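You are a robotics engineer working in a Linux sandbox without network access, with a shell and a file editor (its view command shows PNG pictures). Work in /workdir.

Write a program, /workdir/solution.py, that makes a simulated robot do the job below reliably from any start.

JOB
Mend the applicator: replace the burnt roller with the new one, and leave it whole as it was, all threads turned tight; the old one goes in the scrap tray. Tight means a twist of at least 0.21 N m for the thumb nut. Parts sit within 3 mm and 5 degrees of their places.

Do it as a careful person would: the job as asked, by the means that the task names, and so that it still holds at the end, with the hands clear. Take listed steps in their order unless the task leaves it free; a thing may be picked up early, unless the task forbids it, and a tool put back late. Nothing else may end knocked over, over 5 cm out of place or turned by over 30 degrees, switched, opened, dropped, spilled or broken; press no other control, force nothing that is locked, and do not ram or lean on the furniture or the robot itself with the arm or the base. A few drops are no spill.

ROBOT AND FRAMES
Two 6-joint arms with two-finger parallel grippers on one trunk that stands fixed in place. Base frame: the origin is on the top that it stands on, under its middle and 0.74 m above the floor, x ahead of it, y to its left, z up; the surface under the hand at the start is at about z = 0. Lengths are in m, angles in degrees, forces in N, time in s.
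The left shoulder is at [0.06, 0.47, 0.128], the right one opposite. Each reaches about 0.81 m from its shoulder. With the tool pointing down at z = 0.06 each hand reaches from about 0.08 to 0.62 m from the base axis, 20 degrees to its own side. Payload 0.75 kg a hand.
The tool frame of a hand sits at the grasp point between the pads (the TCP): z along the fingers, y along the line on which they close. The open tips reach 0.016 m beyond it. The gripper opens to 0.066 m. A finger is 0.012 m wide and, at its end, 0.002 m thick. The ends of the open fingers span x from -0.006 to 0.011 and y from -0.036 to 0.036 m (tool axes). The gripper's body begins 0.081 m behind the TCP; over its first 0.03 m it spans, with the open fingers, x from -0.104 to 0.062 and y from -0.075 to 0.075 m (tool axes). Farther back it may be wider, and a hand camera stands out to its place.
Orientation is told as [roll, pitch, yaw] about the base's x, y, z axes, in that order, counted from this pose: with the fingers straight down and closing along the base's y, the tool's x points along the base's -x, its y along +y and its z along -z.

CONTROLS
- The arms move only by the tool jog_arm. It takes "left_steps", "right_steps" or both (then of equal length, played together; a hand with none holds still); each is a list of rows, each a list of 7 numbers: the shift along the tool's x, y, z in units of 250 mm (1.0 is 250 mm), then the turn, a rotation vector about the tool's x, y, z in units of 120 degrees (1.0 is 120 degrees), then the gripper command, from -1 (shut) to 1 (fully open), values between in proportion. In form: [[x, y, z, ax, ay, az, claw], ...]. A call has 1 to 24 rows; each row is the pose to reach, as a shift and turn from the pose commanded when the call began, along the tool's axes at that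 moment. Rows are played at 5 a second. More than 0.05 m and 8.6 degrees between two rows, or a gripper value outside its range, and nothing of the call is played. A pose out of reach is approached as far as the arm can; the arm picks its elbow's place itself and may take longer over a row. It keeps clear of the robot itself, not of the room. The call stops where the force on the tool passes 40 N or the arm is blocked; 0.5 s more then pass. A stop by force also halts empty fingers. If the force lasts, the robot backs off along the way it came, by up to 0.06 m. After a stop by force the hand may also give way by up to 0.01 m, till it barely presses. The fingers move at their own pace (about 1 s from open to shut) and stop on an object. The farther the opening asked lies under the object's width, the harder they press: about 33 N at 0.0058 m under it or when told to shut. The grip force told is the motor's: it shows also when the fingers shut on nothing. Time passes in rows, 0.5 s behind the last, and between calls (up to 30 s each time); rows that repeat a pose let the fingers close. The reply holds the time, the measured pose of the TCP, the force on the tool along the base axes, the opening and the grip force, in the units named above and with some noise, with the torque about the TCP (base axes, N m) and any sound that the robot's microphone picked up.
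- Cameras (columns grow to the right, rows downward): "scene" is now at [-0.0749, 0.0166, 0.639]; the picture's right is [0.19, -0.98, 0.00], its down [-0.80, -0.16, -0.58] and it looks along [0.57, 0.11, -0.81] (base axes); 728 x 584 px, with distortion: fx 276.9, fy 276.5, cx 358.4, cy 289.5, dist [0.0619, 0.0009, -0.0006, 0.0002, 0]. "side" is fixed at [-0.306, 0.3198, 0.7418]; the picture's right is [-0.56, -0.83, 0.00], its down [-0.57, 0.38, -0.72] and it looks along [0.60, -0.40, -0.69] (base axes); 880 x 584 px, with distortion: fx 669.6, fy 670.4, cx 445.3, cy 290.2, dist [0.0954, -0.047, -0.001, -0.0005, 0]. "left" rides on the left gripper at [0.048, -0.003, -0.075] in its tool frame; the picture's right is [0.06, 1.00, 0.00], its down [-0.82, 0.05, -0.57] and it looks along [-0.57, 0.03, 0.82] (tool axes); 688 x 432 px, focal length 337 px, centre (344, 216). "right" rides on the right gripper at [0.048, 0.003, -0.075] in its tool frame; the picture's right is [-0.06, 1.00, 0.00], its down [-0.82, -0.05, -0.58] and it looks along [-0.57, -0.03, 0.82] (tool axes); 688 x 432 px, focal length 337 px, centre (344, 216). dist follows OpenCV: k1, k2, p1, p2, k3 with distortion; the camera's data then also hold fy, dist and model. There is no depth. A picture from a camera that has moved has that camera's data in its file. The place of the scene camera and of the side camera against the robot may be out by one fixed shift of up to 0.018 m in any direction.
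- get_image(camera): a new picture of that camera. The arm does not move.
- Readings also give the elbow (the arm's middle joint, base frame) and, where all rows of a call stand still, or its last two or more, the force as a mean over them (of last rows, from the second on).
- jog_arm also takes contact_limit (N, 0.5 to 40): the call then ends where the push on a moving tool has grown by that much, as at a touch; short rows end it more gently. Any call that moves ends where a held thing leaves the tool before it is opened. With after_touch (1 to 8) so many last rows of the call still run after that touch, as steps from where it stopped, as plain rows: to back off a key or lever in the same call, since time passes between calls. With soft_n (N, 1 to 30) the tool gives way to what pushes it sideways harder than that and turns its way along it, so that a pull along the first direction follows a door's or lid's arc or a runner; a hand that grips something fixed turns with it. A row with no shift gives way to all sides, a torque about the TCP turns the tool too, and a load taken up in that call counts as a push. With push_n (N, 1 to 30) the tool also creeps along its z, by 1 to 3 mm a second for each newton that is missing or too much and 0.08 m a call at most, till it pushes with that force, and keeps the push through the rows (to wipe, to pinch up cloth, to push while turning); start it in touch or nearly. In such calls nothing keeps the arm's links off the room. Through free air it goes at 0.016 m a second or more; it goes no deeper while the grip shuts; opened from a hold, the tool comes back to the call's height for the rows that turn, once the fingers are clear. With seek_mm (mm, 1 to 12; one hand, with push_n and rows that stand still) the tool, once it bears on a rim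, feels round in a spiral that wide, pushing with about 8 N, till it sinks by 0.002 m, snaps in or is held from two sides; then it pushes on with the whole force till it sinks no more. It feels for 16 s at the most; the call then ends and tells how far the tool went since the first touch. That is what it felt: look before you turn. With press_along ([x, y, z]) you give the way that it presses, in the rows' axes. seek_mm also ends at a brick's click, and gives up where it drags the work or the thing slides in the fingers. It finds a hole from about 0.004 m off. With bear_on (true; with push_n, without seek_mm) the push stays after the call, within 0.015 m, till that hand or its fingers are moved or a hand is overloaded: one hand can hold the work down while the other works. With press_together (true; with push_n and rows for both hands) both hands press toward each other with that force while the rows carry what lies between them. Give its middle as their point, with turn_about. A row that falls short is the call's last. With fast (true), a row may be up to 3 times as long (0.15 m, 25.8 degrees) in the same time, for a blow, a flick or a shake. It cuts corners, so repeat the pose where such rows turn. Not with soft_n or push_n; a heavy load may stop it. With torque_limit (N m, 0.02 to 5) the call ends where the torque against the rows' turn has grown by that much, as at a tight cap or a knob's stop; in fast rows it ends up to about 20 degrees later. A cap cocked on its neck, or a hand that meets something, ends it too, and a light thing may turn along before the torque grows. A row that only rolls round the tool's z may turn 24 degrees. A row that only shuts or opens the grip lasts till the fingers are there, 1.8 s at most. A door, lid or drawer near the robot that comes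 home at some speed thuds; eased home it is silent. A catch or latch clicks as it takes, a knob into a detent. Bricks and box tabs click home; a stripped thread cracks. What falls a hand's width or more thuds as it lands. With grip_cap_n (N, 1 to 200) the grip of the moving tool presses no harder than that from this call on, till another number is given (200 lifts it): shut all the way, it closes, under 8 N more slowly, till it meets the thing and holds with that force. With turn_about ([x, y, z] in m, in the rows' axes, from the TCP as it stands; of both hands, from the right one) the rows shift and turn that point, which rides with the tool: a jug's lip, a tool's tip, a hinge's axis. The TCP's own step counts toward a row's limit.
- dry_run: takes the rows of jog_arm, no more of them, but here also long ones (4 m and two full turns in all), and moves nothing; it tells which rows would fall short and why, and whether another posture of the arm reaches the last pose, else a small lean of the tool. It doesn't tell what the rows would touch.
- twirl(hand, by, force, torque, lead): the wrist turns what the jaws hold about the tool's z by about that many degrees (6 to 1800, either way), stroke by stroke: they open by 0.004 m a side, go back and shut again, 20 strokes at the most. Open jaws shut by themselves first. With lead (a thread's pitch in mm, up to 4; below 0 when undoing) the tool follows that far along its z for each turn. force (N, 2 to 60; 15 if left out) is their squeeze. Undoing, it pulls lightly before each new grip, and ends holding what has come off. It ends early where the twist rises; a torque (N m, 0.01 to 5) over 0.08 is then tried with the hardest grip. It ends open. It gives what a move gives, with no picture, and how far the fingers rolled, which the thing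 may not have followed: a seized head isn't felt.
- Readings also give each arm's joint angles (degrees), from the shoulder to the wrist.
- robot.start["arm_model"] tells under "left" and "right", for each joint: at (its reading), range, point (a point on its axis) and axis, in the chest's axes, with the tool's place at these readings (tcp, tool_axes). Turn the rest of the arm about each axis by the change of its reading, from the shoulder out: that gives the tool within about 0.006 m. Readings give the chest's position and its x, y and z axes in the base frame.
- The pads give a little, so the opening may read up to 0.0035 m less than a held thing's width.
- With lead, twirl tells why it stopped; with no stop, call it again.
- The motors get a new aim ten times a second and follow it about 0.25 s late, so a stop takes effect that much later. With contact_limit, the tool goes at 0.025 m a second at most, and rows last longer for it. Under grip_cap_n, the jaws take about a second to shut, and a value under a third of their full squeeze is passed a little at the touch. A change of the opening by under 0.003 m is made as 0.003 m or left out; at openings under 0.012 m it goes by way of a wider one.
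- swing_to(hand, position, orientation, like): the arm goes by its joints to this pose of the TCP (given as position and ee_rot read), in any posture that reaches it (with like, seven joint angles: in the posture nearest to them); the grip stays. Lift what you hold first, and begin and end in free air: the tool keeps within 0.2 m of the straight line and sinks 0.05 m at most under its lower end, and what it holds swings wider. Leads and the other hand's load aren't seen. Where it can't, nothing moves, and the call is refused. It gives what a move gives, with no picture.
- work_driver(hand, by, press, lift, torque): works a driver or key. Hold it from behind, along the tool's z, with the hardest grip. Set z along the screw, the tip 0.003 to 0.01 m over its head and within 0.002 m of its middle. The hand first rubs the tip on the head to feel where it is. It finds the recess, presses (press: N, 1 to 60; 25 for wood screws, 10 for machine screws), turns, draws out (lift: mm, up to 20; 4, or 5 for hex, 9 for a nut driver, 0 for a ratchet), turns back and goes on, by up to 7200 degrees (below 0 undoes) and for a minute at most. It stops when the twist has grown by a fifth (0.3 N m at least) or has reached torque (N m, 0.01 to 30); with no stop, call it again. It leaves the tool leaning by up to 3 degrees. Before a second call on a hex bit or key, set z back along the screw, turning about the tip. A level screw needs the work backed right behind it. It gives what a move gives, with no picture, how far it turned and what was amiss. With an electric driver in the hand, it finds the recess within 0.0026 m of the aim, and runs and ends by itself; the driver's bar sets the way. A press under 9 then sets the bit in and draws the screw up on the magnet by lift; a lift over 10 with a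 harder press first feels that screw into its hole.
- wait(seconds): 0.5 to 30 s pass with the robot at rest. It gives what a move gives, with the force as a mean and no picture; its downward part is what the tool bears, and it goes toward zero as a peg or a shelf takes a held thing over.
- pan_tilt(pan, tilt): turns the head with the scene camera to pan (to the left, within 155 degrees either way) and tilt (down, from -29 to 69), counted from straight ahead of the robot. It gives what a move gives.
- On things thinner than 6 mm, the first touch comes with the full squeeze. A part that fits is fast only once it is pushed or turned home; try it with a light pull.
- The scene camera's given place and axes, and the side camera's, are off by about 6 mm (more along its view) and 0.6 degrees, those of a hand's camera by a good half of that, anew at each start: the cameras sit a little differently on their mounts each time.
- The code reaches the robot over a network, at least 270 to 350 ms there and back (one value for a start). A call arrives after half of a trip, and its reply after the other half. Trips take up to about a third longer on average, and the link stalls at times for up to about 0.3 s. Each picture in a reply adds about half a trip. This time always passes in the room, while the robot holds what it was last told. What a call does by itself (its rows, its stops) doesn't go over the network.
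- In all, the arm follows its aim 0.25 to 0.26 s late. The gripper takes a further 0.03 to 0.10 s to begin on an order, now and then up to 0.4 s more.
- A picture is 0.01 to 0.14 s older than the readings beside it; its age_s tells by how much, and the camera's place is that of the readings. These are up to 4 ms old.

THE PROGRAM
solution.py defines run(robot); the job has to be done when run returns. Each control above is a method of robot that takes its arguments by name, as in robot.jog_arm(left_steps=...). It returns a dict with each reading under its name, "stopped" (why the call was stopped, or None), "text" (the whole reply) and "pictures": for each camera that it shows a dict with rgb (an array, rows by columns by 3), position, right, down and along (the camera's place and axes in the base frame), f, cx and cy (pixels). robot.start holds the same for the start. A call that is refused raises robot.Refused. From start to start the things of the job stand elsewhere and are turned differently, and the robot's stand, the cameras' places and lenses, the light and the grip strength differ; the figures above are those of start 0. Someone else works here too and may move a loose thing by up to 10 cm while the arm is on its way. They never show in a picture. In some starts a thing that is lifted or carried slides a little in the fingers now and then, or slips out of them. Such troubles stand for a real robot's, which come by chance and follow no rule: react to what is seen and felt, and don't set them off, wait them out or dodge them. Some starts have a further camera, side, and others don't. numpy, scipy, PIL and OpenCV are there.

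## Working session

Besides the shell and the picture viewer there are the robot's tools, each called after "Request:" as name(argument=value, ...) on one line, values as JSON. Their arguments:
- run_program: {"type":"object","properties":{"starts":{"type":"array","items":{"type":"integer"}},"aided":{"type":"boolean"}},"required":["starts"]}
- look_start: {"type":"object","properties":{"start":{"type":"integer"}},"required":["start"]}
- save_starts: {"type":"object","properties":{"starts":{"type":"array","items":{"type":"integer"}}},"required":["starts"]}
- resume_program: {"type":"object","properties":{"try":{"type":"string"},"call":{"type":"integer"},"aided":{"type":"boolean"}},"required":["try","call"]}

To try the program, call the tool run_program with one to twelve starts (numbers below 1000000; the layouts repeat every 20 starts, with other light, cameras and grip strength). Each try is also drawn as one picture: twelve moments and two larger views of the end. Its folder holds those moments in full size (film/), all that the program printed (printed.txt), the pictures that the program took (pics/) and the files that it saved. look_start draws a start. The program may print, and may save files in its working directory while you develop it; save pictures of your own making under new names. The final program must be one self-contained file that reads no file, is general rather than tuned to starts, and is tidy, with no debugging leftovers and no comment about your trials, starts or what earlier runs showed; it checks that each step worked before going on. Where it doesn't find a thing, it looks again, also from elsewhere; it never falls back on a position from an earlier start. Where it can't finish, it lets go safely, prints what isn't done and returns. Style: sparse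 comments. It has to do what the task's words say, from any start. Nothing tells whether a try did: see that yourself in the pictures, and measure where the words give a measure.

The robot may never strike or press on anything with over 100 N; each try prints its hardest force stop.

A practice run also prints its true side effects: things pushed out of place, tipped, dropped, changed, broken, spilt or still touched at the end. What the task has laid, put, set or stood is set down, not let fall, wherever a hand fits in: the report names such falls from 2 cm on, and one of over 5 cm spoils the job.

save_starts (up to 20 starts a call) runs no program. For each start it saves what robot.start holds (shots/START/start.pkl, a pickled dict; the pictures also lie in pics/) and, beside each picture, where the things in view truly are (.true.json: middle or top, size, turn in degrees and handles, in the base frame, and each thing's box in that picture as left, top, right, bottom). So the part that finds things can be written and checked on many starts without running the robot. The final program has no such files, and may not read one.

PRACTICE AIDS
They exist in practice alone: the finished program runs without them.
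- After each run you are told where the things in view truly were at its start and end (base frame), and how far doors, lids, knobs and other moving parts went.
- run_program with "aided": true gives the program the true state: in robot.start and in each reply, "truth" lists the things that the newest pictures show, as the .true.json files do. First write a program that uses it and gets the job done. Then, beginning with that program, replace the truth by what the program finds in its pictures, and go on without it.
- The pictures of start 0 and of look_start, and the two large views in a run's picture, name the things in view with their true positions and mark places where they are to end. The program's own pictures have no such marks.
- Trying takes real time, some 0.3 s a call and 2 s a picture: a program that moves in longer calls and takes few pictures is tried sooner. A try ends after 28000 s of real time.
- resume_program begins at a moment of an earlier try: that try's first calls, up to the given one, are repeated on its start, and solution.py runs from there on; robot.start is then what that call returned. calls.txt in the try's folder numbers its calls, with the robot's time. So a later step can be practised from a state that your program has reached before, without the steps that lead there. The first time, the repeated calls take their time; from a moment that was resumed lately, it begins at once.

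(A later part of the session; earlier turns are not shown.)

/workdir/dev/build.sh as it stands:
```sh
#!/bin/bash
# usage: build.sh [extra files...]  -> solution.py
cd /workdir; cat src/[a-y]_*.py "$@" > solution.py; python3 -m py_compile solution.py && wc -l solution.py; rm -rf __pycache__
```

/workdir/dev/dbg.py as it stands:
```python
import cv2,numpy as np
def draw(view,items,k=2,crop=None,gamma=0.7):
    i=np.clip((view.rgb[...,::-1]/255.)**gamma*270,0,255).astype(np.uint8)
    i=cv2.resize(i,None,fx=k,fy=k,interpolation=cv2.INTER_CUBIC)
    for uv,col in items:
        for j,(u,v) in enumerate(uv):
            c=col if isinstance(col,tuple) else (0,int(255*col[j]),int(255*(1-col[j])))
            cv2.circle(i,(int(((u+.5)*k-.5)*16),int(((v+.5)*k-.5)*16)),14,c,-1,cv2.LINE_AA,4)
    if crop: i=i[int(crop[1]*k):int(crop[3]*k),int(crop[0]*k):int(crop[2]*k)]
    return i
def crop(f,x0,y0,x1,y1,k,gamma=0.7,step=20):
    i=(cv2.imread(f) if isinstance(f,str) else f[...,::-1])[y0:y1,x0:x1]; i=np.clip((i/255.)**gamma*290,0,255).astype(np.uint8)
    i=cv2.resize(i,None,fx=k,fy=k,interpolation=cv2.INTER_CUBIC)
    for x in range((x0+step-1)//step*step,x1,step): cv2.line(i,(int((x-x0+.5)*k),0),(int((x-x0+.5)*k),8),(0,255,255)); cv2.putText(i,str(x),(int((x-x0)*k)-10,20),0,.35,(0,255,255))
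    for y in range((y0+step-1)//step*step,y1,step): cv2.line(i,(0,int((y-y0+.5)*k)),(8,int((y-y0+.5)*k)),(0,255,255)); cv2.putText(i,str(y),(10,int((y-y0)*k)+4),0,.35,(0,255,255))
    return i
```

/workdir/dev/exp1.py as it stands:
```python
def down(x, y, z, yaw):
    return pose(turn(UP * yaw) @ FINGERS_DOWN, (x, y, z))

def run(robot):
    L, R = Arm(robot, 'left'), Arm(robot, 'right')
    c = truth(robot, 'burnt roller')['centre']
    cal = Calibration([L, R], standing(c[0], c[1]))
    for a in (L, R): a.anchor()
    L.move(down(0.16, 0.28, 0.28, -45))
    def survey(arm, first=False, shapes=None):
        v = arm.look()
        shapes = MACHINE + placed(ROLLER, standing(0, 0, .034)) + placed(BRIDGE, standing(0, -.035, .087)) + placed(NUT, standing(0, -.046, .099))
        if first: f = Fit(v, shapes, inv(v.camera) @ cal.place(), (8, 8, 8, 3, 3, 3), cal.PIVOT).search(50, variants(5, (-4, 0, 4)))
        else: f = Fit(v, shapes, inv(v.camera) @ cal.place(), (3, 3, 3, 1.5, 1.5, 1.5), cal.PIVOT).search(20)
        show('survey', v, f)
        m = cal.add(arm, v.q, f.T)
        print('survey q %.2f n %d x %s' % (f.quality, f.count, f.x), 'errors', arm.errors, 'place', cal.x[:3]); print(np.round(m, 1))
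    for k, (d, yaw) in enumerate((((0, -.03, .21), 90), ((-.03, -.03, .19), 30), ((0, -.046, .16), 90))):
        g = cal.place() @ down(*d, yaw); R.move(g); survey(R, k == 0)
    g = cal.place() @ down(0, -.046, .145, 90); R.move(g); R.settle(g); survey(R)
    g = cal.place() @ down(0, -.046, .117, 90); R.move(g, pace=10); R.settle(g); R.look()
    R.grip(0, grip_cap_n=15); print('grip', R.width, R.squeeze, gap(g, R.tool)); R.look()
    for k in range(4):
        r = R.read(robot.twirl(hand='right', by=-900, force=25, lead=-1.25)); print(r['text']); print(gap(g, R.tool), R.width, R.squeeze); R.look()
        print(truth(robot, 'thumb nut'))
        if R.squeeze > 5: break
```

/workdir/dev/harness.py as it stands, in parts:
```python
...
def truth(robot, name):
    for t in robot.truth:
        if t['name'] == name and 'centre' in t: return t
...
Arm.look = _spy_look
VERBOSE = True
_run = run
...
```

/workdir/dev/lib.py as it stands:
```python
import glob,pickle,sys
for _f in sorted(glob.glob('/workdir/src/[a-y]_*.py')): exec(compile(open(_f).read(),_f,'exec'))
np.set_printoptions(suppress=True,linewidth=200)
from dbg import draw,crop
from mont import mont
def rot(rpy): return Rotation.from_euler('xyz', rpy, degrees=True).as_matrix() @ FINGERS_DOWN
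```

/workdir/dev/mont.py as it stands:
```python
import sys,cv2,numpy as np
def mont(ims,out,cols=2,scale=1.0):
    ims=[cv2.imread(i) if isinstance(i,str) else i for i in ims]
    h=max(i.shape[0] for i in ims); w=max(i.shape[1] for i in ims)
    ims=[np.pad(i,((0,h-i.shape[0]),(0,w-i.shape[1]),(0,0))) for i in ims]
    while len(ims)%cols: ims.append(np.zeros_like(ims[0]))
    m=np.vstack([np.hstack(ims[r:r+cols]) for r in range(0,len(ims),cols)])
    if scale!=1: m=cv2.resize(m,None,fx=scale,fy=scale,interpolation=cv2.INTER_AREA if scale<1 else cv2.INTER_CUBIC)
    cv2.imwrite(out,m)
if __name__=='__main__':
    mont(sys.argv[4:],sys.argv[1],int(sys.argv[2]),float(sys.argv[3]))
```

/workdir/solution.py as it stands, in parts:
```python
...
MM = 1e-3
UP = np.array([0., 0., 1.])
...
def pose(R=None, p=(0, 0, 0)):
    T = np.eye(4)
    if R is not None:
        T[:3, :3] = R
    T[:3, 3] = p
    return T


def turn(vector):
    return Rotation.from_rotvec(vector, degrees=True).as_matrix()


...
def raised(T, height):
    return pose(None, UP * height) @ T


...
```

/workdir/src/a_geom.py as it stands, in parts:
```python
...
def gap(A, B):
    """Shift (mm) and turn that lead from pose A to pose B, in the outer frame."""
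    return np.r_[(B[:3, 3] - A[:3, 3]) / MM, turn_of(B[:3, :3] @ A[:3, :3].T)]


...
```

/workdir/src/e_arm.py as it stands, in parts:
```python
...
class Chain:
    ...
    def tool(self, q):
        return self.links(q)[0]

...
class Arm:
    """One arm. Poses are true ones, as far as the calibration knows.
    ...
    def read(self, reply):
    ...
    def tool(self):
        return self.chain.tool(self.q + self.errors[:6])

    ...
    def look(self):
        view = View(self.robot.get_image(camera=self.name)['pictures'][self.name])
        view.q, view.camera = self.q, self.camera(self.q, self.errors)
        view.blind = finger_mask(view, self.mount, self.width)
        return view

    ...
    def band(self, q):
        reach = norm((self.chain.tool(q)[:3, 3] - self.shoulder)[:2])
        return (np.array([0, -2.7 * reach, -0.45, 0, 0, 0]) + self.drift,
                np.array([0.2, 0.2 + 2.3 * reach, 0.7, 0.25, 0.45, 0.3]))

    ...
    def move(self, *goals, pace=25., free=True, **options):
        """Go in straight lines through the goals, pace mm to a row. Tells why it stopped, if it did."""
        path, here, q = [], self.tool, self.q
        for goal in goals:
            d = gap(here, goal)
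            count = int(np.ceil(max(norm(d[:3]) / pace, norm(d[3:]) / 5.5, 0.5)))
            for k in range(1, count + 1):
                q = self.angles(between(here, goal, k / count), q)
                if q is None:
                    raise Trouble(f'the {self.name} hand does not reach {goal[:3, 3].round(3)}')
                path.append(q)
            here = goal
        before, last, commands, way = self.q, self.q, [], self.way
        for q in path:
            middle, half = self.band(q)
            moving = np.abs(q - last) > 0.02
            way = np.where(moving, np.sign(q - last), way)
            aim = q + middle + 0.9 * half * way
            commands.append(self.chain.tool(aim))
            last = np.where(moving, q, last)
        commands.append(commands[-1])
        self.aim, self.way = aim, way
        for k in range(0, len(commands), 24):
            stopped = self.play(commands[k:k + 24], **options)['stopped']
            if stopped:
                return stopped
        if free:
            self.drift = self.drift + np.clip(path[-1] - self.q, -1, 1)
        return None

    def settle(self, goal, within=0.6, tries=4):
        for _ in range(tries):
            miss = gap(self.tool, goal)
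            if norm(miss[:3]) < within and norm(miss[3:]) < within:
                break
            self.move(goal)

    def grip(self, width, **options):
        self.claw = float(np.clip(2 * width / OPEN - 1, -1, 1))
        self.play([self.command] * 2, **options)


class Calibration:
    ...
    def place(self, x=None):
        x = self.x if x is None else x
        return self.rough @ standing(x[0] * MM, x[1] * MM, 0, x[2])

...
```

Request:
run_program(starts=[0,2,8], aided=true)

```text
start 0: the program ran to its end; ended at 288 s after 203 calls; force stops 0; side effects: none; picture: runs/009_start0/film.png
truly, at the start (base frame, m): new roller middle [0.334, -0.236, 0.026], turned 151.0 degrees; bearing bridge middle [0.28, -0.075, 0.093], turned -90.0 degrees; thumb nut middle [0.28, -0.086, 0.109], turned -90.0 degrees; burnt roller middle [0.28, -0.04, 0.06], turned -90.0 degrees; scrap tray top [0.153, 0.215, 0.004], turned -104.0 degrees; applicator leaflet middle [0.5, 0.078, 0.133], turned -79.0 degrees; scrap tray middle [0.153, 0.215, 0.015], turned -104.0 degrees
truly, at the end (base frame, m): new roller middle [0.334, -0.236, 0.026], turned 151.0 degrees; bearing bridge middle [0.28, -0.075, 0.093], turned -90.0 degrees; thumb nut middle [0.28, -0.086, 0.109], turned -90.0 degrees; burnt roller middle [0.28, -0.04, 0.06], turned -90.0 degrees; scrap tray top [0.153, 0.215, 0.004], turned -104.0 degrees; scrap tray middle [0.153, 0.215, 0.015], turned -104.0 degrees; applicator leaflet middle [0.5, 0.078, 0.133], turned -79.0 degrees
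1 -0.1 -0.3] F [-0.2, -1.6, 5.0] w 65.9
   #180 left move to [146. 274. 167.] miss [ 0.  -0.3 -1.9  0.   0.   0.1] F [0.8, -0.3, 5.2] w 65.9
   #181 left move to [146. 274. 182.] miss [-0.1 -0.9  1.1 -0.2  0.1  0.1] F [-0.1, -1.0, -6.8] w 65.9
   #182 left move to [191. 280. 203.] miss [-0.5  1.8  0.3  0.  -0.4 -0.1] F [-5.4, 5.6, -6.5] w 65.9
   #183 left move to [191. 280. 178.] miss [-0.5  0.9 -0.1  0.  -0.  -0. ] F [0.7, 0.3, 4.8] w 65.9
   #184 left move to [191. 280. 168.] miss [-0.4  0.1  0.1 -0.3 -0.3  0.4] F [0.5, -0.7, 5.8] w 65.9
   #185 left move to [191. 280. 163.] miss [-0.1 -0.2  0.3 -0.3  0.  -0.1] F [-0.8, -0.9, 5.5] w 65.9
   #186 left move to [191. 280. 158.] miss [-0.2  0.1 -0.4 -0.1 -0.3 -0.1] F [0.5, 0.4, 5.9] w 65.9
   #187 left move to [191. 280. 153.] miss [-0.3  0.2  0.2  0.  -0.  -0.2] F [-1.0, -0.8, 6.5] w 65.9
   #188 left move to [191. 280. 168.] miss [ 0.5 -0.3  3.7 -0.2 -0.   0.2] F [0.3, -1.7, -5.8] w 65.9
   #189 left move to [147. 241. 194.] miss [ 0.1 -0.1  4.1  0.1 -0.   0.1] F [-2.0, 7.3, -6.4] w 65.9
   #190 left move to [147. 241. 169.] miss [-0.5 -0.1 -0.5 -0.2  0.1  0.1] F [-0.4, -1.0, 5.1] w 65.9
   #191 left move to [147. 241. 159.] miss [ 1.4 -0.5  0.3 -0.  -0.2 -0.3] F [0.9, 0.2, 5.5] w 65.9
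   #192 left move to [147. 241. 154.] miss [ 0.1 -0.1  0.4 -0.1  0.   0.1] F [0.1, 0.4, 2.8] w 65.9
   #193 left move to [147. 241. 149.] miss [ 0.3 -0.4 -0.7 -0.   0.1  0.1] F [1.2, 0.2, 5.9] w 65.9
   #194 left move to [147. 241. 144.] miss [-0.   0.1 -1.5 -0.   0.   0.1] F [0.4, -0.5, 5.7] w 65.9
   #195 left move to [147. 241. 159.] miss [ 0.9 -1.4  0.8 -0.2 -0.3 -0.4] F [-1.6, -1.9, -7.0] w 65.9
   #196 left move to [223. 166. 192.] miss [-2.9 -0.1 -0.9 -0.1 -0.1 -0. ] F [-4.6, 8.4, -5.4] w 65.9
   #197 left move to [223. 166. 167.] miss [-1.3  1.1 -3.5 -0.3 -0.2 -0. ] F [1.3, -0.9, 6.1] w 65.9
   #198 left move to [223. 166. 157.] miss [-0.8  0.7 -3.6 -0.3 -0.2 -0. ] F [1.3, -1.7, 5.4] w 65.9
   #199 left move to [223. 166. 152.] miss [-0.1 -0.3 -0.   0.1 -0.1 -0. ] F [-5.6, 9.9, -3.6] w 65.9
   #200 left move to [223. 166. 147.] miss [ 0.2 -0.6 -1.2 -0.1 -0.2 -0. ] F [0.9, -1.6, 5.7] w 65.9
   #201 left move to [223. 166. 142.] miss [ 0.5 -1.2 -0.8 -0.1 -0.2 -0. ] F [0.5, -1.2, 5.4] w 65.9
   #202 left move to [223. 166. 157.] miss [-1.1  0.3  2.3 -0.4 -0.2 -0.1] F [0.8, 0.5, -6.8] w 65.9
   #203 left move to [160. 280. 280.] miss [-1.3 -2.2  3.5 -0.3 -0.1 -0.5] F [-0.7, -1.3, -7.6] w 65.9
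calls 203 pictures 0 cpu 2

start 2: the program ran to its end; ended at 300 s after 203 calls; force stops 0; side effects: none; picture: runs/009_start2/film.png
truly, at the start (base frame, m): new roller middle [0.325, -0.265, 0.026], turned 16.0 degrees; bearing bridge middle [0.28, -0.025, 0.093], turned -90.0 degrees; thumb nut middle [0.28, -0.036, 0.109], turned -90.0 degrees; burnt roller middle [0.28, 0.01, 0.06], turned -90.0 degrees; scrap tray top [0.159, 0.186, 0.004], turned -124.0 degrees; applicator leaflet middle [0.567, 0.093, 0.133], turned -91.0 degrees; scrap tray middle [0.159, 0.186, 0.015], turned -124.0 degrees
truly, at the end (base frame, m): new roller middle [0.325, -0.265, 0.026], turned 16.0 degrees; bearing bridge middle [0.28, -0.025, 0.093], turned -90.0 degrees; thumb nut middle [0.28, -0.036, 0.109], turned -90.0 degrees; burnt roller middle [0.28, 0.01, 0.06], turned -90.0 degrees; scrap tray top [0.159, 0.186, 0.004], turned -124.0 degrees; scrap tray middle [0.159, 0.186, 0.015], turned -124.0 degrees
3, -16.9, 3.2] w 66.0
   #180 left move to [208.  23. 144.] miss [-0.4  0.2 -1.8 -0.1  0.1 -0.3] F [1.0, -4.8, 6.2] w 66.0
   #181 left move to [208.  23. 159.] miss [ 1.4  0.6  2.2 -0.1 -0.2  0. ] F [-1.7, 3.2, -8.8] w 66.0
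   #182 left move to [276.   8. 207.] miss [-1.1  0.  -1.5 -0.2  0.1 -0.1] F [-11.4, 23.1, -11.4] w 66.0
   #183 left move to [276.   8. 182.] miss [ 0.7 -0.6 -1.9  0.2 -0.1  0.1] F [11.9, -25.1, 7.6] w 66.0
   #184 left move to [276.   8. 172.] miss [-0.9 -0.9 -1.2 -0.2  0.2  0.2] F [11.3, -23.2, 6.9] w 66.0
   #185 left move to [276.   8. 167.] miss [ 0.1 -0.2  1.8 -0.1 -0.1  0.2] F [9.5, -21.2, 7.1] w 66.0
   #186 left move to [276.   8. 162.] miss [ 0.  -0.9  1.6 -0.2  0.1 -0.2] F [9.0, -23.1, 6.6] w 66.0
   #187 left move to [276.   8. 157.] miss [-0.2 -0.7  2.  -0.1 -0.2  0.2] F [10.7, -20.1, 5.0] w 66.0
   #188 left move to [276.   8. 172.] miss [-0.2 -0.3 -0.7 -0.1  0.1 -0.2] F [-9.6, 21.3, -8.4] w 66.0
   #189 left move to [259. 266. 194.] miss [-0.7  0.5 -0.   0.4 -0.   0.1] F [8.0, -9.7, 2.4] w 66.0
   #190 left move to [259. 266. 169.] miss [-0.6 -0.5  0.2  0.1  0.1  0.1] F [1.1, -2.2, 6.3] w 66.0
   #191 left move to [259. 266. 159.] miss [-0.  -0.4  0.1  0.1  0.1  0.1] F [0.8, -1.5, 6.2] w 66.0
   #192 left move to [259. 266. 154.] miss [-0.2 -0.3 -0.1  0.1  0.2  0.1] F [1.0, -2.2, 7.0] w 66.0
   #193 left move to [259. 266. 149.] miss [ 0.5  0.1 -0.   0.1 -0.2 -0.3] F [1.0, -1.2, 7.4] w 66.0
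   #194 left move to [259. 266. 144.] miss [ 0.4 -0.6 -0.  -0.3 -0.2 -0.1] F [0.6, -1.4, 7.3] w 66.0
   #195 left move to [259. 266. 159.] miss [ 0.8 -0.1  0.9  0.2 -0.1  0.2] F [-0.2, -0.7, -9.1] w 66.0
   #196 left move to [130. -44. 208.] miss [-1.   0.2 -1.2  0.2  0.3 -0.2] F [-3.2, 27.8, -11.9] w 66.0
   #197 left move to [130. -44. 183.] miss [ 0.  -1.1 -1.2 -0.2 -0.1  0.2] F [2.8, -28.8, 8.2] w 66.0
   #198 left move to [130. -44. 173.] miss [ 0.1 -0.4 -1.  -0.   0.  -0.1] F [3.6, -27.6, 7.2] w 66.0
   #199 left move to [130. -44. 168.] miss [ 0.5 -0.9  2.7 -0.2  0.2  0.1] F [2.8, -23.9, 7.2] w 66.0
   #200 left move to [130. -44. 163.] miss [ 0.5 -0.7 -1.2  0.1 -0.2  0. ] F [5.0, -27.6, 6.0] w 66.0
   #201 left move to [130. -44. 158.] miss [-0.1 -0.3 -1.2 -0.1  0.2  0.2] F [4.1, -26.4, 5.3] w 66.0
   #202 left move to [130. -44. 173.] miss [ 0.2  0.1 -0.9  0.2 -0.1 -0.1] F [-2.1, 25.3, -8.4] w 66.0
   #203 left move to [160. 280. 280.] miss [-1.2  0.3  0.1 -0.1  0.1 -0.3] F [3.5, -9.7, 7.3] w 66.0
calls 203 pictures 0 cpu 2

start 8: the program ran to its end; ended at 299 s after 203 calls; force stops 0; side effects: none; picture: runs/009_start8/film.png
truly, at the start (base frame, m): new roller middle [0.209, -0.2, 0.026], turned 129.0 degrees; bearing bridge middle [0.28, -0.075, 0.093], turned -90.0 degrees; thumb nut middle [0.28, -0.086, 0.109], turned -90.0 degrees; burnt roller middle [0.28, -0.04, 0.06], turned -90.0 degrees; scrap tray top [0.255, 0.204, 0.004], turned -77.0 degrees; scrap tray middle [0.255, 0.204, 0.015], turned -77.0 degrees; applicator leaflet middle [0.539, 0.036, 0.133], turned -70.0 degrees
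truly, at the end (base frame, m): new roller middle [0.209, -0.2, 0.026], turned 129.0 degrees; bearing bridge middle [0.28, -0.075, 0.093], turned -90.0 degrees; thumb nut middle [0.28, -0.086, 0.109], turned -90.0 degrees; burnt roller middle [0.28, -0.04, 0.06], turned -90.0 degrees; scrap tray top [0.255, 0.204, 0.004], turned -77.0 degrees; scrap tray middle [0.255, 0.204, 0.015], turned -77.0 degrees
 -0.1] F [2.3, -0.2, 6.2] w 66.0
   #180 left move to [159. 249. 163.] miss [ 0.4 -0.6 -0.8 -0.2 -0.  -0.1] F [0.5, 0.3, 5.1] w 66.0
   #181 left move to [159. 249. 178.] miss [ 0.1 -0.3  2.4 -0.1 -0.1 -0.1] F [2.2, -0.1, -6.1] w 66.0
   #182 left move to [187.  32. 201.] miss [-0.7  0.1  1.1 -0.1  0.1 -0.1] F [-3.3, 15.6, -6.4] w 66.0
   #183 left move to [187.  32. 176.] miss [ 0.6  0.5 -1.   0.4 -0.2  0.2] F [1.1, -2.2, 5.8] w 66.0
   #184 left move to [187.  32. 166.] miss [-0.1  0.9  0.9 -0.3 -0.2  0.1] F [2.3, -11.5, 0.6] w 66.0
   #185 left move to [187.  32. 161.] miss [ 0.2  0.6 -2.3  0.2  0.1  0.2] F [0.4, -1.8, 4.8] w 66.0
   #186 left move to [187.  32. 156.] miss [ 0.4 -0.1 -2.4  0.3  0.   0. ] F [0.9, -1.8, 5.4] w 66.0
   #187 left move to [187.  32. 151.] miss [-0.9  0.1 -0.6 -0.2  0.1 -0.2] F [6.1, -16.1, 2.7] w 66.0
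   #188 left move to [187.  32. 166.] miss [ 0.8 -0.1  2.1 -0.1 -0.2  0. ] F [-0.4, 0.3, -6.9] w 66.0
   #189 left move to [138. 246. 202.] miss [-2.1 -0.5  0.5  0.1  0.2 -0.1] F [2.5, -8.9, 2.5] w 66.0
   #190 left move to [138. 246. 177.] miss [-0.5  0.   0.1 -0.1 -0.2 -0.1] F [-0.9, -0.8, 5.2] w 66.0
   #191 left move to [138. 246. 167.] miss [-1.   0.6 -0.1 -0.   0.2 -0.1] F [-1.3, -0.6, 4.8] w 66.0
   #192 left move to [138. 246. 162.] miss [ 0.7  0.  -0.5  0.2 -0.1  0.3] F [1.1, -0.3, 5.4] w 66.0
   #193 left move to [138. 246. 157.] miss [-1.2 -0.9 -1.3 -0.   0.2 -0.2] F [0.8, 0.8, 4.4] w 66.0
   #194 left move to [138. 246. 152.] miss [ 0.2  0.2 -1.3  0.2 -0.1  0. ] F [-0.1, -1.4, 5.6] w 66.0
   #195 left move to [138. 246. 167.] miss [-0.3 -0.5  2.  -0.1  0.   0. ] F [-0.2, -0.9, -6.9] w 66.0
   #196 left move to [248.  47. 201.] miss [ 0.8  0.8 -0.2  0.3 -0.1  0.1] F [-7.7, 14.6, -6.3] w 66.0
   #197 left move to [248.  47. 176.] miss [-0.2  0.2 -0.9 -0.   0.2 -0.2] F [7.8, -15.9, 4.6] w 66.0
   #198 left move to [248.  47. 166.] miss [ 1.  -1.3 -2.7  0.2 -0.1  0.2] F [1.7, -2.0, 4.6] w 66.0
   #199 left move to [248.  47. 161.] miss [-0.8 -0.9 -1.8  0.1  0.3 -0. ] F [6.8, -15.6, 2.5] w 66.0
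   #200 left move to [248.  47. 156.] miss [-0.1 -0.1 -1.6  0.1 -0.1 -0.1] F [6.0, -16.1, 2.9] w 66.0
   #201 left move to [248.  47. 151.] miss [ 0.1  0.3 -3.8  0.1  0.   0.1] F [0.7, -2.7, 5.7] w 66.0
   #202 left move to [248.  47. 166.] miss [-0.1 -0.3  0.3 -0.1 -0.   0.1] F [-1.0, -0.9, -7.0] w 66.0
   #203 left move to [160. 280. 280.] miss [-2.   0.4  0.7  0.1  0.4  0. ] F [1.5, -6.3, 3.8] w 66.0
calls 203 pictures 0 cpu 2
```

```bash
cd /workdir/dev && cat > band.py <<'EOF'
from lib import *
class Rb: pass
rows=[]
for s in (0,2,8):
    rb=Rb(); rb.start=pickle.load(open(f'../shots/{s}/start.pkl','rb')); A={n:Arm(rb,n) for n in ('left','right')}
    D=pickle.load(open(f'../runs/009_start{s}/log.pkl','rb'))
    for n,q0,q,aim,way,drift,kw,r in D['moves']:
        a=A[n]; T=a.chain.tool(q); reach=norm((T[:3,3]-a.shoulder)[:2]); rows.append((s,n,reach,q-q0,aim-q,way,q))
for j in range(6):
  for sg in (1,-1):
    out=[]
    for s in (0,2,8):
      for n in ('left','right'):
        d=np.array([(r[2],r[4][j],r[3][j]) for r in rows if r[0]==s and r[1]==n and r[5][j]==sg and r[3][j]*sg>0.25])
        out.append('%5.2f'%(d[:,1].mean()-(np.polyval([0,0],0))) if len(d) else '  -  ')
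    d=np.array([(r[2],r[4][j],r[3][j]) for r in rows if r[5][j]==sg and r[3][j]*sg>0.25])
    p=np.polyfit(d[:,0]-.4,d[:,1],1); res=d[:,1]-np.polyval(p,d[:,0]-.4)
    print(j,sg,len(d),'at .4: %.2f slope %.2f sd %.2f'%(p[1],p[0],res.std()),'small %.2f big %.2f'%(res[abs(d[:,2])<1].mean(),res[abs(d[:,2])>3].mean()),out)
EOF
python3 band.py 2>/dev/null
```

```text
0 1 79 at .4: 0.09 slope 0.23 sd 0.16 small -0.11 big 0.08 [' 0.05', ' 0.14', ' 0.11', ' 0.03', ' 0.19', ' 0.03']
0 -1 80 at .4: -0.14 slope -0.07 sd 0.18 small 0.11 big -0.09 ['-0.12', '-0.12', '-0.14', '-0.08', '-0.30', '-0.14']
1 1 234 at .4: -0.14 slope -1.16 sd 0.18 small -0.02 big 0.10 ['-0.05', '-0.00', '-0.10', '-0.04', '-0.19', '-0.10']
1 -1 136 at .4: -2.08 slope -4.97 sd 0.18 small -0.01 big 0.01 ['-1.59', '-1.80', '-1.92', '-1.65', '-1.89', '-1.99']
2 1 452 at .4: 0.05 slope -0.00 sd 0.27 small 0.05 big -0.01 ['-0.04', '-0.12', ' 0.16', ' 0.08', ' 0.05', ' 0.18']
2 -1 140 at .4: -0.92 slope -0.80 sd 0.29 small 0.04 big -0.02 ['-0.81', '-0.91', '-1.02', '-0.95', '-0.85', '-0.88']
3 1 158 at .4: 0.04 slope -0.00 sd 0.10 small -0.00 big nan [' 0.11', '-0.01', ' 0.07', ' 0.04', '-0.03', ' 0.04']
3 -1 169 at .4: -0.04 slope -0.05 sd 0.10 small -0.00 big nan [' 0.02', '-0.08', '-0.02', '-0.03', '-0.09', '-0.00']
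4 1 153 at .4: 0.27 slope 0.52 sd 0.22 small -0.08 big -0.02 [' 0.18', ' 0.29', ' 0.32', ' 0.31', ' 0.20', ' 0.21']
4 -1 424 at .4: -0.20 slope -0.16 sd 0.23 small -0.09 big -0.03 ['-0.14', '-0.09', '-0.27', '-0.20', '-0.21', '-0.26']
5 1 130 at .4: 0.10 slope 0.18 sd 0.18 small -0.04 big 0.09 [' 0.09', ' 0.13', ' 0.13', ' 0.08', ' 0.10', ' 0.02']
5 -1 141 at .4: -0.08 slope 0.15 sd 0.17 small 0.05 big -0.10 ['-0.04', '-0.08', '-0.11', '-0.05', '-0.14', '-0.13']
```

```bash
cd /workdir && python3 - <<'EOF'
s=open('src/e_arm.py').read()
s=s.replace("""np.array([0, -2.7 * reach, -0.45, 0, 0, 0]) + self.drift,
                np.array([0.2, 0.2 + 2.3 * reach, 0.7, 0.25, 0.45, 0.3]))""","""np.array([0, 0.12 - 3.07 * reach, -0.43, 0, 0.03, 0]) + self.drift,
                np.array([0.1, 0.2 + 1.9 * reach, 0.48, 0.04, 0.22, 0.1]))""")
s=s.replace("0.9 * half * way","half * way").replace("self.drift + np.clip(path[-1] - self.q, -1, 1)","self.drift + 0.35 * np.clip(path[-1] - self.q, -2, 2)")
s=s.replace("within=0.6","within=1.")
open('src/e_arm.py','w').write(s)
s=open('dev/exp1.py').read()
s=s[:s.index("    g = cal.place() @ down(0, -.046, .145, 90)")]+'''    g = cal.place() @ down(0, -.046, .145, 0); R.move(g); survey(R)
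    g = cal.place() @ down(0, -.046, .117, 0); R.move(g, pace=10); R.look()
    R.grip(0, grip_cap_n=15); print('grip', R.width, R.squeeze, gap(g, R.tool)); R.look()
    for k in range(5):
        r = R.read(robot.twirl(hand='right', by=-360, force=25, lead=-1.25)); print(gap(g, R.tool), R.width, R.squeeze, R.q); R.look()
        print(truth(robot, 'thumb nut'))
        if R.squeeze > 5: break
'''
open('dev/exp1.py','w').write(s)
EOF
dev/build.sh dev/exp1.py dev/harness.py
```

```text
674 solution.py
```

Request:
run_program(starts=[2], aided=true)

```text
start 2: the program ran to its end; ended at 67 s after 17 calls; force stops 0; side effects: glue nut is still touched; picture: runs/010_start2/film.png
truly, at the start (base frame, m): new roller middle [0.325, -0.265, 0.026], turned 16.0 degrees; bearing bridge middle [0.28, -0.025, 0.093], turned -90.0 degrees; thumb nut middle [0.28, -0.036, 0.109], turned -90.0 degrees; burnt roller middle [0.28, 0.01, 0.06], turned -90.0 degrees; scrap tray top [0.159, 0.186, 0.004], turned -124.0 degrees; applicator leaflet middle [0.567, 0.093, 0.133], turned -91.0 degrees; scrap tray middle [0.159, 0.186, 0.015], turned -124.0 degrees
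truly, at the end (base frame, m): new roller middle [0.325, -0.265, 0.026], turned 16.0 degrees; bearing bridge middle [0.28, -0.025, 0.093], turned -90.0 degrees; thumb nut middle [0.28, -0.036, 0.11], turned 120.0 degrees; burnt roller middle [0.28, 0.01, 0.06], turned -90.0 degrees; scrap tray top [0.159, 0.186, 0.004], turned -124.0 degrees; scrap tray middle [0.159, 0.186, 0.015], turned -124.0 degrees; applicator leaflet middle [0.567, 0.093, 0.133], turned -91.0 degrees
   #3 left move to [160. 280. 280.] miss [ 0.4  0.6 -0.2 -0.3 -0.1  0.2] F [5.0, -9.2, 5.6] w 66.0
   #4 right move to [280. -20. 210.] miss [ 0.3 -0.1 -0.2 -0.2  0.1 -0. ] F [-4.8, -12.5, -5.2] w 66.0
survey q 0.61 n 442 x [  1.999 -12.058   0.322  -1.738   1.056   1.895] errors [ 0.601  0.225 -0.305 -0.164 -1.852  1.429  0.006  0.023  0.026  0.035 -0.039  0.028] place [2.905 0.606 0.991]
[[ 0.   0.   0.  -0.1  0.1  0.1]]
   #6 right move to [253. -20. 190.] miss [ 0.3  0.4 -0.3  0.  -0.1  0.1] F [9.6, 20.7, 6.2] w 66.0
survey q 0.55 n 633 x [-1.499  1.485 -0.831 -0.09   0.207  0.088] errors [ 0.788  0.132 -0.215 -0.299 -1.767  2.551 -0.391 -0.062  0.022 -0.031 -0.222  0.05 ] place [1.687 1.272 0.073]
[[ 0.5 -0.4  0.6  0.1  0.1 -0.1]
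 [-0.5  0.4 -0.5 -0.2 -0.   0.1]]
   #8 right move to [282. -35. 160.] miss [-1.5 -0.1 -0.9 -0.   0.  -0. ] F [-0.6, 0.9, 3.7] w 66.0
survey q 0.54 n 623 x [ 0.223  1.027 -0.159  0.296  0.081  0.147] errors [ 0.778 -0.309  0.512 -0.405 -2.063  2.428 -0.339  0.085 -0.021 -0.1   -0.16   0.048] place [ 1.305 -0.186  0.23 ]
[[ 0.6 -0.8  0.8 -0.2  0.  -0.3]
 [-0.5  0.2 -0.5 -0.2 -0.1 -0. ]
 [-0.1  0.6 -0.3  0.6  0.2  0.4]]
   #10 right move to [281. -36. 145.] miss [ 0.5 -0.6 -0.5  0.2  0.1  0.2] F [0.6, 2.6, 4.8] w 66.0
survey q 0.54 n 500 x [-0.666  0.498 -0.053 -0.046  0.015  0.083] errors [ 0.754 -0.271  0.452 -0.396 -2.059  2.43  -0.596  0.129 -0.04  -0.112 -0.16   0.048] place [1.48  0.279 0.225]
[[ 0.6 -0.9  0.8 -0.1  0.1 -0.4]
 [-0.1  0.  -0.5 -0.1 -0.1 -0.1]
 [-0.   0.5 -0.3  0.7  0.2  0.3]
 [-0.4  0.3 -0.  -0.   0.   0.2]]
   #12 right move to [282. -36. 117.] miss [ 0.2 -0.3  0.6 -0.1 -0.1 -0. ] F [0.9, 2.7, 5.3] w 66.0
grip 0.0316 12.4 [-0.503  0.181 -2.131  0.041 -0.066 -0.026]
   #16 twirl {'hand': 'right', 'by': -360, 'force': 25, 'lead': -1.25} -> the arm has no room for the strokes | time: 66.7 / fingers rolled: -213.0 / strokes: 5 / stopped: the arm has no room for the strokes
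[  -1.014   -1.28    -1.801   -0.152   -1.417 -123.906] 0.0313 22.2 [  62.573   28.149   71.381   -0.491   83.077 -175.323]
{'name': 'thumb nut', 'centre': [0.28, -0.036, 0.11], 'size': [0.032, 0.032, 0.02], 'yaw': 120.0, 'tilt': 0, 'foot_top_z': [0.1, 0.12]}
calls 17 pictures 7 cpu 2
```

```bash
cd /workdir && python3 - <<'EOF'
s=open('dev/exp1.py').read()
s=s[:s.index("    for k in range(5):")]+'''    def tell(tag):
        robot.get_image(camera='right'); t = truth(robot, 'thumb nut')
        print(tag, np.round(gap(g, R.tool), 1), R.width, R.squeeze, 'q7 %.1f' % R.q[5], 'M', R.reply['right_moment'], 'F', R.reply['right_force'], t['centre'], t['yaw'], t['tilt'])
    for kw in (dict(by=-30), dict(by=-90), dict(by=-200), dict(by=-200, lead=-1.25)):
        r = R.read(robot.twirl(hand='right', force=25, **kw)); tell('twirl')
'''
open('dev/exp1.py','w').write(s)
EOF
dev/build.sh dev/exp1.py dev/harness.py; sed -i 's/^VERBOSE = True/VERBOSE = False/' solution.py
```

```text
675 solution.py
```

Request:
run_program(starts=[2], aided=true)

```text
start 2: the program ran to its end; ended at 106 s after 23 calls; force stops 0; side effects: none; picture: runs/011_start2/film.png
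truly, at the start (base frame, m): new roller middle [0.325, -0.265, 0.026], turned 16.0 degrees; bearing bridge middle [0.28, -0.025, 0.093], turned -90.0 degrees; thumb nut middle [0.28, -0.036, 0.109], turned -90.0 degrees; burnt roller middle [0.28, 0.01, 0.06], turned -90.0 degrees; scrap tray top [0.159, 0.186, 0.004], turned -124.0 degrees; applicator leaflet middle [0.567, 0.093, 0.133], turned -91.0 degrees; scrap tray middle [0.159, 0.186, 0.015], turned -124.0 degrees
truly, at the end (base frame, m): new roller middle [0.325, -0.265, 0.026], turned 16.0 degrees; bearing bridge middle [0.28, -0.025, 0.093], turned -89.0 degrees; thumb nut middle [0.28, -0.036, 0.11], turned 75.0 degrees; burnt roller middle [0.28, 0.01, 0.06], turned -90.0 degrees; scrap tray top [0.159, 0.186, 0.004], turned -124.0 degrees; scrap tray middle [0.159, 0.186, 0.015], turned -124.0 degrees; applicator leaflet middle [0.567, 0.093, 0.133], turned -91.0 degrees
survey q 0.62 n 466 x [  1.272 -11.791   0.478  -1.826   1.025   1.929] errors [ 0.497  0.23  -0.268 -0.108 -1.947  1.397  0.009  0.023  0.028  0.035 -0.043  0.027] place [2.895 0.951 0.969]
[[ 0.   0.   0.  -0.1  0.1  0.1]]
survey q 0.55 n 631 x [-0.241  1.041 -0.989 -0.002  0.101  0.03 ] errors [ 0.624  0.192 -0.29  -0.153 -1.849  2.028 -0.093 -0.158  0.017  0.05  -0.127  0.04 ] place [2.308 1.42  0.468]
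[[ 0.  -0.3  0.7  0.   0.  -0. ]
 [-0.   0.3 -0.7 -0.1 -0.   0. ]]
survey q 0.55 n 610 x [ 0.678  0.551 -0.442  0.39   0.11   0.011] errors [ 0.621 -0.174  0.29  -0.29  -2.034  1.721 -0.18  -0.088 -0.01  -0.015 -0.075  0.034] place [ 2.217 -0.031  0.77 ]
[[-0.1 -0.6  1.  -0.4 -0.1 -0.1]
 [-0.1  0.3 -0.5 -0.3 -0.1  0. ]
 [ 0.3  0.3 -0.6  0.8  0.2  0.1]]
survey q 0.55 n 497 x [-1.415  0.616 -0.194 -0.092  0.171  0.098] errors [ 0.636 -0.051  0.087 -0.336 -1.98   1.924 -0.601  0.065 -0.03  -0.081 -0.095  0.038] place [2.388 1.01  0.601]
[[-0.2 -0.7  1.  -0.3 -0.1 -0.2]
 [ 0.6  0.1 -0.4 -0.  -0.3 -0.1]
 [ 0.5  0.2 -0.5  0.9  0.3  0. ]
 [-0.9  0.5 -0.2 -0.1  0.3  0.3]]
grip 0.0316 13.3 [-0.617  0.216 -1.324  0.123  0.056 -0.027]
   #16 twirl {'hand': 'right', 'force': 25, 'by': -30} -> None | time: 35.1 / fingers rolled: -30.0 / strokes: 1
twirl [-0.7  0.  -1.3  0.1  0.1 30. ] 0.0484 0.0 q7 30.3 M [0.16, -0.15, 0.01] F [-3.0, -6.3, 1.4] [0.28, -0.036, 0.109] -60.0 0
   #18 twirl {'hand': 'right', 'force': 25, 'by': -90} -> None | time: 43.7 / fingers rolled: -90.0 / strokes: 2
twirl [  0.3  -0.4  -2.5  -0.1   0.4 119.9] 0.0484 0.1 q7 -59.7 M [0.22, -0.23, -0.02] F [-5.4, -10.8, -1.5] [0.28, -0.036, 0.109] 30.0 0
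   #20 twirl {'hand': 'right', 'force': 25, 'by': -200} -> the force on the tool changed by as much as was asked; the commanded pose is now the measured one | time: 100.7 / stopped: the force on the tool changed by as much as was asked; the commanded pose is now the measured one / fingers rolled: -62.0 / strokes: 3
twirl [  0.3   1.   32.4   0.4   2.1 157.6] 0.066 0.0 q7 -97.3 M [0.34, -0.17, -0.01] F [-6.4, -12.7, -6.4] [0.28, -0.036, 0.11] 75.0 0
   #22 twirl {'hand': 'right', 'force': 25, 'by': -200, 'lead': -1.25} -> the jaws are shut, and hold nothing | time: 105.3 / fingers rolled: 0.0 / strokes: 0 / stopped: the jaws are shut, and hold nothing
twirl [ -0.2   1.1  32.5   0.5   2.1 157.9] 0.0 0.1 q7 -97.5 M [0.16, -0.19, -0.02] F [-6.1, -10.8, -5.2] [0.28, -0.036, 0.11] 75.0 0
calls 23 pictures 10 cpu 2
```

```bash
cd /workdir && python3 - <<'EOF'
s=open('src/e_arm.py').read()
s=s.replace('''    def grip(self, width''','''    def roll(self, angle, pace=20., **options):
        """Turn about the tool's z alone."""
        count = int(np.ceil(abs(angle) / pace))
        rows = [[0., 0., 0., 0., 0., float(angle * k / count / 120), self.claw] for k in range(1, count + 1)]
        self.command = self.command @ pose(turn(UP * angle))
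        return self.read(self.robot.jog_arm(**{self.name + '_steps': rows}, **options))['stopped']

    def grip(self, width''')
open('src/e_arm.py','w').write(s)
s=open('dev/exp1.py').read()
s=s.replace('.145, 0)','.145, 60)').replace('.117, 0)','.117, 60)')
s=s[:s.index("    for kw in (dict")]+'''    R.grip(0, grip_cap_n=25); tell('grip')
    for k in range(12):
        R.roll(-2); print(k, 'q7 %.1f' % R.q[5], R.reply['right_moment'], R.reply['right_force'])
    tell('slow')
    R.roll(-136)
    for k in range(16):
        tell('turned')
        here = R.tool
        R.move(raised(here, .005), free=False); rise = (R.tool[2, 3] - here[2, 3]) / MM; print('rise', rise, R.reply['right_force'])
        if rise > 3.5:
            break
        R.move(raised(here, -.0001), free=False)
        R.grip(0.046); R.roll(160); R.grip(0, grip_cap_n=25); R.roll(-160)
    R.move(raised(R.tool, .03)); tell('up'); R.move(raised(R.tool, .05)); tell('up')
'''
open('dev/exp1.py','w').write(s)
EOF
dev/build.sh dev/exp1.py dev/harness.py; sed -i 's/^VERBOSE = True/VERBOSE = False/' solution.py
```

```text
694 solution.py
```

Request:
run_program(starts=[2], aided=true)

```text
start 2: the program ran to its end; ended at 111 s after 72 calls; force stops 0; side effects: none; picture: runs/012_start2/film.png
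truly, at the start (base frame, m): new roller middle [0.325, -0.265, 0.026], turned 16.0 degrees; bearing bridge middle [0.28, -0.025, 0.093], turned -90.0 degrees; thumb nut middle [0.28, -0.036, 0.109], turned -90.0 degrees; burnt roller middle [0.28, 0.01, 0.06], turned -90.0 degrees; scrap tray top [0.159, 0.186, 0.004], turned -124.0 degrees; applicator leaflet middle [0.567, 0.093, 0.133], turned -91.0 degrees; scrap tray middle [0.159, 0.186, 0.015], turned -124.0 degrees
truly, at the end (base frame, m): new roller middle [0.325, -0.265, 0.026], turned 16.0 degrees; bearing bridge middle [0.28, -0.025, 0.093], turned -90.0 degrees; thumb nut middle [0.28, -0.036, 0.112], turned 141.0 degrees; burnt roller middle [0.28, 0.01, 0.06], turned -90.0 degrees; scrap tray top [0.159, 0.186, 0.004], turned -124.0 degrees; scrap tray middle [0.159, 0.186, 0.015], turned -124.0 degrees; applicator leaflet middle [0.567, 0.093, 0.133], turned -91.0 degrees
[-0.13, -0.05, -0.01] F [-2.5, -4.2, 1.0] [0.28, -0.036, 0.109] -90.0 0
0 q7 -1.3 [0.09, -0.08, -0.09] [-1.9, -5.4, 1.9]
1 q7 -3.2 [0.26, -0.15, -0.09] [-2.7, -5.4, 3.3]
2 q7 -5.0 [0.32, -0.18, -0.05] [-2.6, -4.9, 3.6]
3 q7 -7.0 [0.34, -0.17, -0.06] [-7.0, -12.5, -0.3]
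4 q7 -9.5 [0.1, -0.04, -0.05] [-1.9, -4.8, 2.4]
5 q7 -11.2 [-0.14, 0.1, -0.07] [-2.3, -4.4, 3.8]
6 q7 -13.0 [0.31, -0.12, -0.09] [-6.3, -14.6, -1.3]
7 q7 -15.4 [-0.13, 0.09, -0.04] [-1.4, -4.8, 2.2]
8 q7 -17.1 [0.13, -0.04, -0.05] [-5.5, -12.5, -0.2]
9 q7 -19.1 [-0.09, 0.05, -0.06] [-1.9, -4.5, 2.6]
10 q7 -21.2 [-0.3, 0.15, -0.08] [-1.7, -3.7, 3.1]
11 q7 -23.2 [0.08, -0.01, -0.06] [-4.8, -11.5, -0.4]
slow [ 0.1 -0.3 -1.9 -0.2  0.1 23.5] 0.0313 25.9 q7 -23.2 M [0.08, -0.01, -0.06] F [-4.8, -11.5, -0.4] [0.28, -0.036, 0.109] -66.0 0
turned [  1.    1.1  -1.6  -0.3  -0.3 159.1] 0.0313 25.7 q7 -158.8 M [-0.26, 0.11, -0.04] F [1.8, 1.5, 5.2] [0.28, -0.036, 0.11] 69.0 0
rise 2.668757217883316 [-7.8, -13.6, -20.3]
turned [ -0.2   0.4  -0.   -0.2  -0.3 158.7] 0.0304 21.8 q7 -158.4 M [0.17, -0.21, -0.07] F [3.1, 7.8, 2.2] [0.28, -0.036, 0.11] -128.0 0
rise 2.2721891756813104 [-1.8, -1.3, -17.0]
turned [  0.8   0.6  -2.1  -0.3  -0.5 157.7] 0.031 22.2 q7 -157.4 M [-0.35, 0.08, -0.05] F [-1.7, -3.3, 2.0] [0.28, -0.036, 0.111] 31.0 0
rise 0.9773550835424638 [-4.7, -6.5, -19.7]
turned [  0.6   0.9  -0.6  -0.6  -0.9 156.8] 0.0313 22.7 q7 -156.4 M [-0.14, 0.21, -0.04] F [4.8, 9.4, 1.0] [0.28, -0.036, 0.111] -170.0 0
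rise 1.8611337884882617 [-5.1, -8.4, -18.7]
turned [  0.1   0.6  -1.   -0.8  -0.9 156.3] 0.0304 22.4 q7 -155.8 M [-0.15, 0.1, -0.04] F [6.2, 12.3, 0.0] [0.28, -0.036, 0.112] -10.0 0
rise 2.562602261635405 [-4.8, -8.2, -18.8]
turned [ -0.1   0.5   1.5  -0.8  -1.3 155.7] 0.031 22.8 q7 -155.2 M [0.4, -0.14, 0.04] F [2.7, 6.4, 0.0] [0.28, -0.036, 0.112] 149.0 0
rise 3.9592882472302415 [-7.2, -12.8, -16.3]
   #69 jog_arm {} -> stopped in row 3 (right hand): the held thing left the tool; the commanded pose is now the measured one | time: 108.3 / right joints allow a turn about the tool's z of: [330.0, -20.0] / stopped in row 3 (right hand): the held thing left the tool; the commanded pose is now the measured one
up [  0.1  -0.6  37.4  -1.2  -0.8 155.6] 0.0 13.4 q7 -155.2 M [0.32, -0.19, 0.0] F [-3.7, -7.4, -2.7] [0.28, -0.036, 0.112] 141.0 0
up [  0.4  -0.5  74.   -0.7   1.  155.6] 0.0 12.9 q7 -155.2 M [0.36, -0.19, -0.01] F [-9.1, -19.3, -7.9] [0.28, -0.036, 0.112] 141.0 0
calls 72 pictures 16 cpu 2
```

```bash
cd /workdir && tail -n +14 runs/012_start2/printed.txt | cut -c1-220
```

```text
 [-0.5 -0.3  0.6 -0.1  0.6 -0.2]]
grip 0.0316 12.4 [-0.317 -0.227 -1.869 -0.285 -0.07  -0.033]
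grip [-0.3 -0.2 -1.9 -0.3 -0.1 -0. ] 0.0313 25.1 q7 0.4 M [-0.13, -0.05, -0.01] F [-2.5, -4.2, 1.0] [0.28, -0.036, 0.109] -90.0 0
0 q7 -1.3 [0.09, -0.08, -0.09] [-1.9, -5.4, 1.9]
1 q7 -3.2 [0.26, -0.15, -0.09] [-2.7, -5.4, 3.3]
2 q7 -5.0 [0.32, -0.18, -0.05] [-2.6, -4.9, 3.6]
3 q7 -7.0 [0.34, -0.17, -0.06] [-7.0, -12.5, -0.3]
4 q7 -9.5 [0.1, -0.04, -0.05] [-1.9, -4.8, 2.4]
5 q7 -11.2 [-0.14, 0.1, -0.07] [-2.3, -4.4, 3.8]
6 q7 -13.0 [0.31, -0.12, -0.09] [-6.3, -14.6, -1.3]
7 q7 -15.4 [-0.13, 0.09, -0.04] [-1.4, -4.8, 2.2]
8 q7 -17.1 [0.13, -0.04, -0.05] [-5.5, -12.5, -0.2]
9 q7 -19.1 [-0.09, 0.05, -0.06] [-1.9, -4.5, 2.6]
10 q7 -21.2 [-0.3, 0.15, -0.08] [-1.7, -3.7, 3.1]
11 q7 -23.2 [0.08, -0.01, -0.06] [-4.8, -11.5, -0.4]
slow [ 0.1 -0.3 -1.9 -0.2  0.1 23.5] 0.0313 25.9 q7 -23.2 M [0.08, -0.01, -0.06] F [-4.8, -11.5, -0.4] [0.28, -0.036, 0.109] -66.0 0
turned [  1.    1.1  -1.6  -0.3  -0.3 159.1] 0.0313 25.7 q7 -158.8 M [-0.26, 0.11, -0.04] F [1.8, 1.5, 5.2] [0.28, -0.036, 0.11] 69.0 0
rise 2.668757217883316 [-7.8, -13.6, -20.3]
turned [ -0.2   0.4  -0.   -0.2  -0.3 158.7] 0.0304 21.8 q7 -158.4 M [0.17, -0.21, -0.07] F [3.1, 7.8, 2.2] [0.28, -0.036, 0.11] -128.0 0
rise 2.2721891756813104 [-1.8, -1.3, -17.0]
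turned [  0.8   0.6  -2.1  -0.3  -0.5 157.7] 0.031 22.2 q7 -157.4 M [-0.35, 0.08, -0.05] F [-1.7, -3.3, 2.0] [0.28, -0.036, 0.111] 31.0 0
rise 0.9773550835424638 [-4.7, -6.5, -19.7]
turned [  0.6   0.9  -0.6  -0.6  -0.9 156.8] 0.0313 22.7 q7 -156.4 M [-0.14, 0.21, -0.04] F [4.8, 9.4, 1.0] [0.28, -0.036, 0.111] -170.0 0
rise 1.8611337884882617 [-5.1, -8.4, -18.7]
turned [  0.1   0.6  -1.   -0.8  -0.9 156.3] 0.0304 22.4 q7 -155.8 M [-0.15, 0.1, -0.04] F [6.2, 12.3, 0.0] [0.28, -0.036, 0.112] -10.0 0
rise 2.562602261635405 [-4.8, -8.2, -18.8]
turned [ -0.1   0.5   1.5  -0.8  -1.3 155.7] 0.031 22.8 q7 -155.2 M [0.4, -0.14, 0.04] F [2.7, 6.4, 0.0] [0.28, -0.036, 0.112] 149.0 0
rise 3.9592882472302415 [-7.2, -12.8, -16.3]
   #69 jog_arm {} -> stopped in row 3 (right hand): the held thing left the tool; the commanded pose is now the measured one | time: 108.3 / right joints allow a turn about the tool's z of: [330.0, -20.0] / stopped in ro
up [  0.1  -0.6  37.4  -1.2  -0.8 155.6] 0.0 13.4 q7 -155.2 M [0.32, -0.19, 0.0] F [-3.7, -7.4, -2.7] [0.28, -0.036, 0.112] 141.0 0
up [  0.4  -0.5  74.   -0.7   1.  155.6] 0.0 12.9 q7 -155.2 M [0.36, -0.19, -0.01] F [-9.1, -19.3, -7.9] [0.28, -0.036, 0.112] 141.0 0
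calls 72 pictures 16 cpu 2
```

```bash
cd /workdir && python3 - <<'EOF'
s=open('dev/exp1.py').read()
s=s[:s.index("    R.grip(0, grip_cap_n=25); tell('grip')")]+'''    R.grip(0.046); R.roll(60)
    for k in range(20):
        R.grip(0, grip_cap_n=20); R.roll(-220); R.grip(0.046); R.roll(220); tell('turned %d' % k)
        if k % 4 == 3: R.move(raised(cal.place() @ down(0, -.046, .018 + truth(robot, 'thumb nut')['foot_top_z'][0], 0), 0))
'''
open('dev/exp1.py','w').write(s)
EOF
dev/build.sh dev/exp1.py dev/harness.py; sed -i 's/^VERBOSE = True/VERBOSE = False/' solution.py
```

```text
684 solution.py
```

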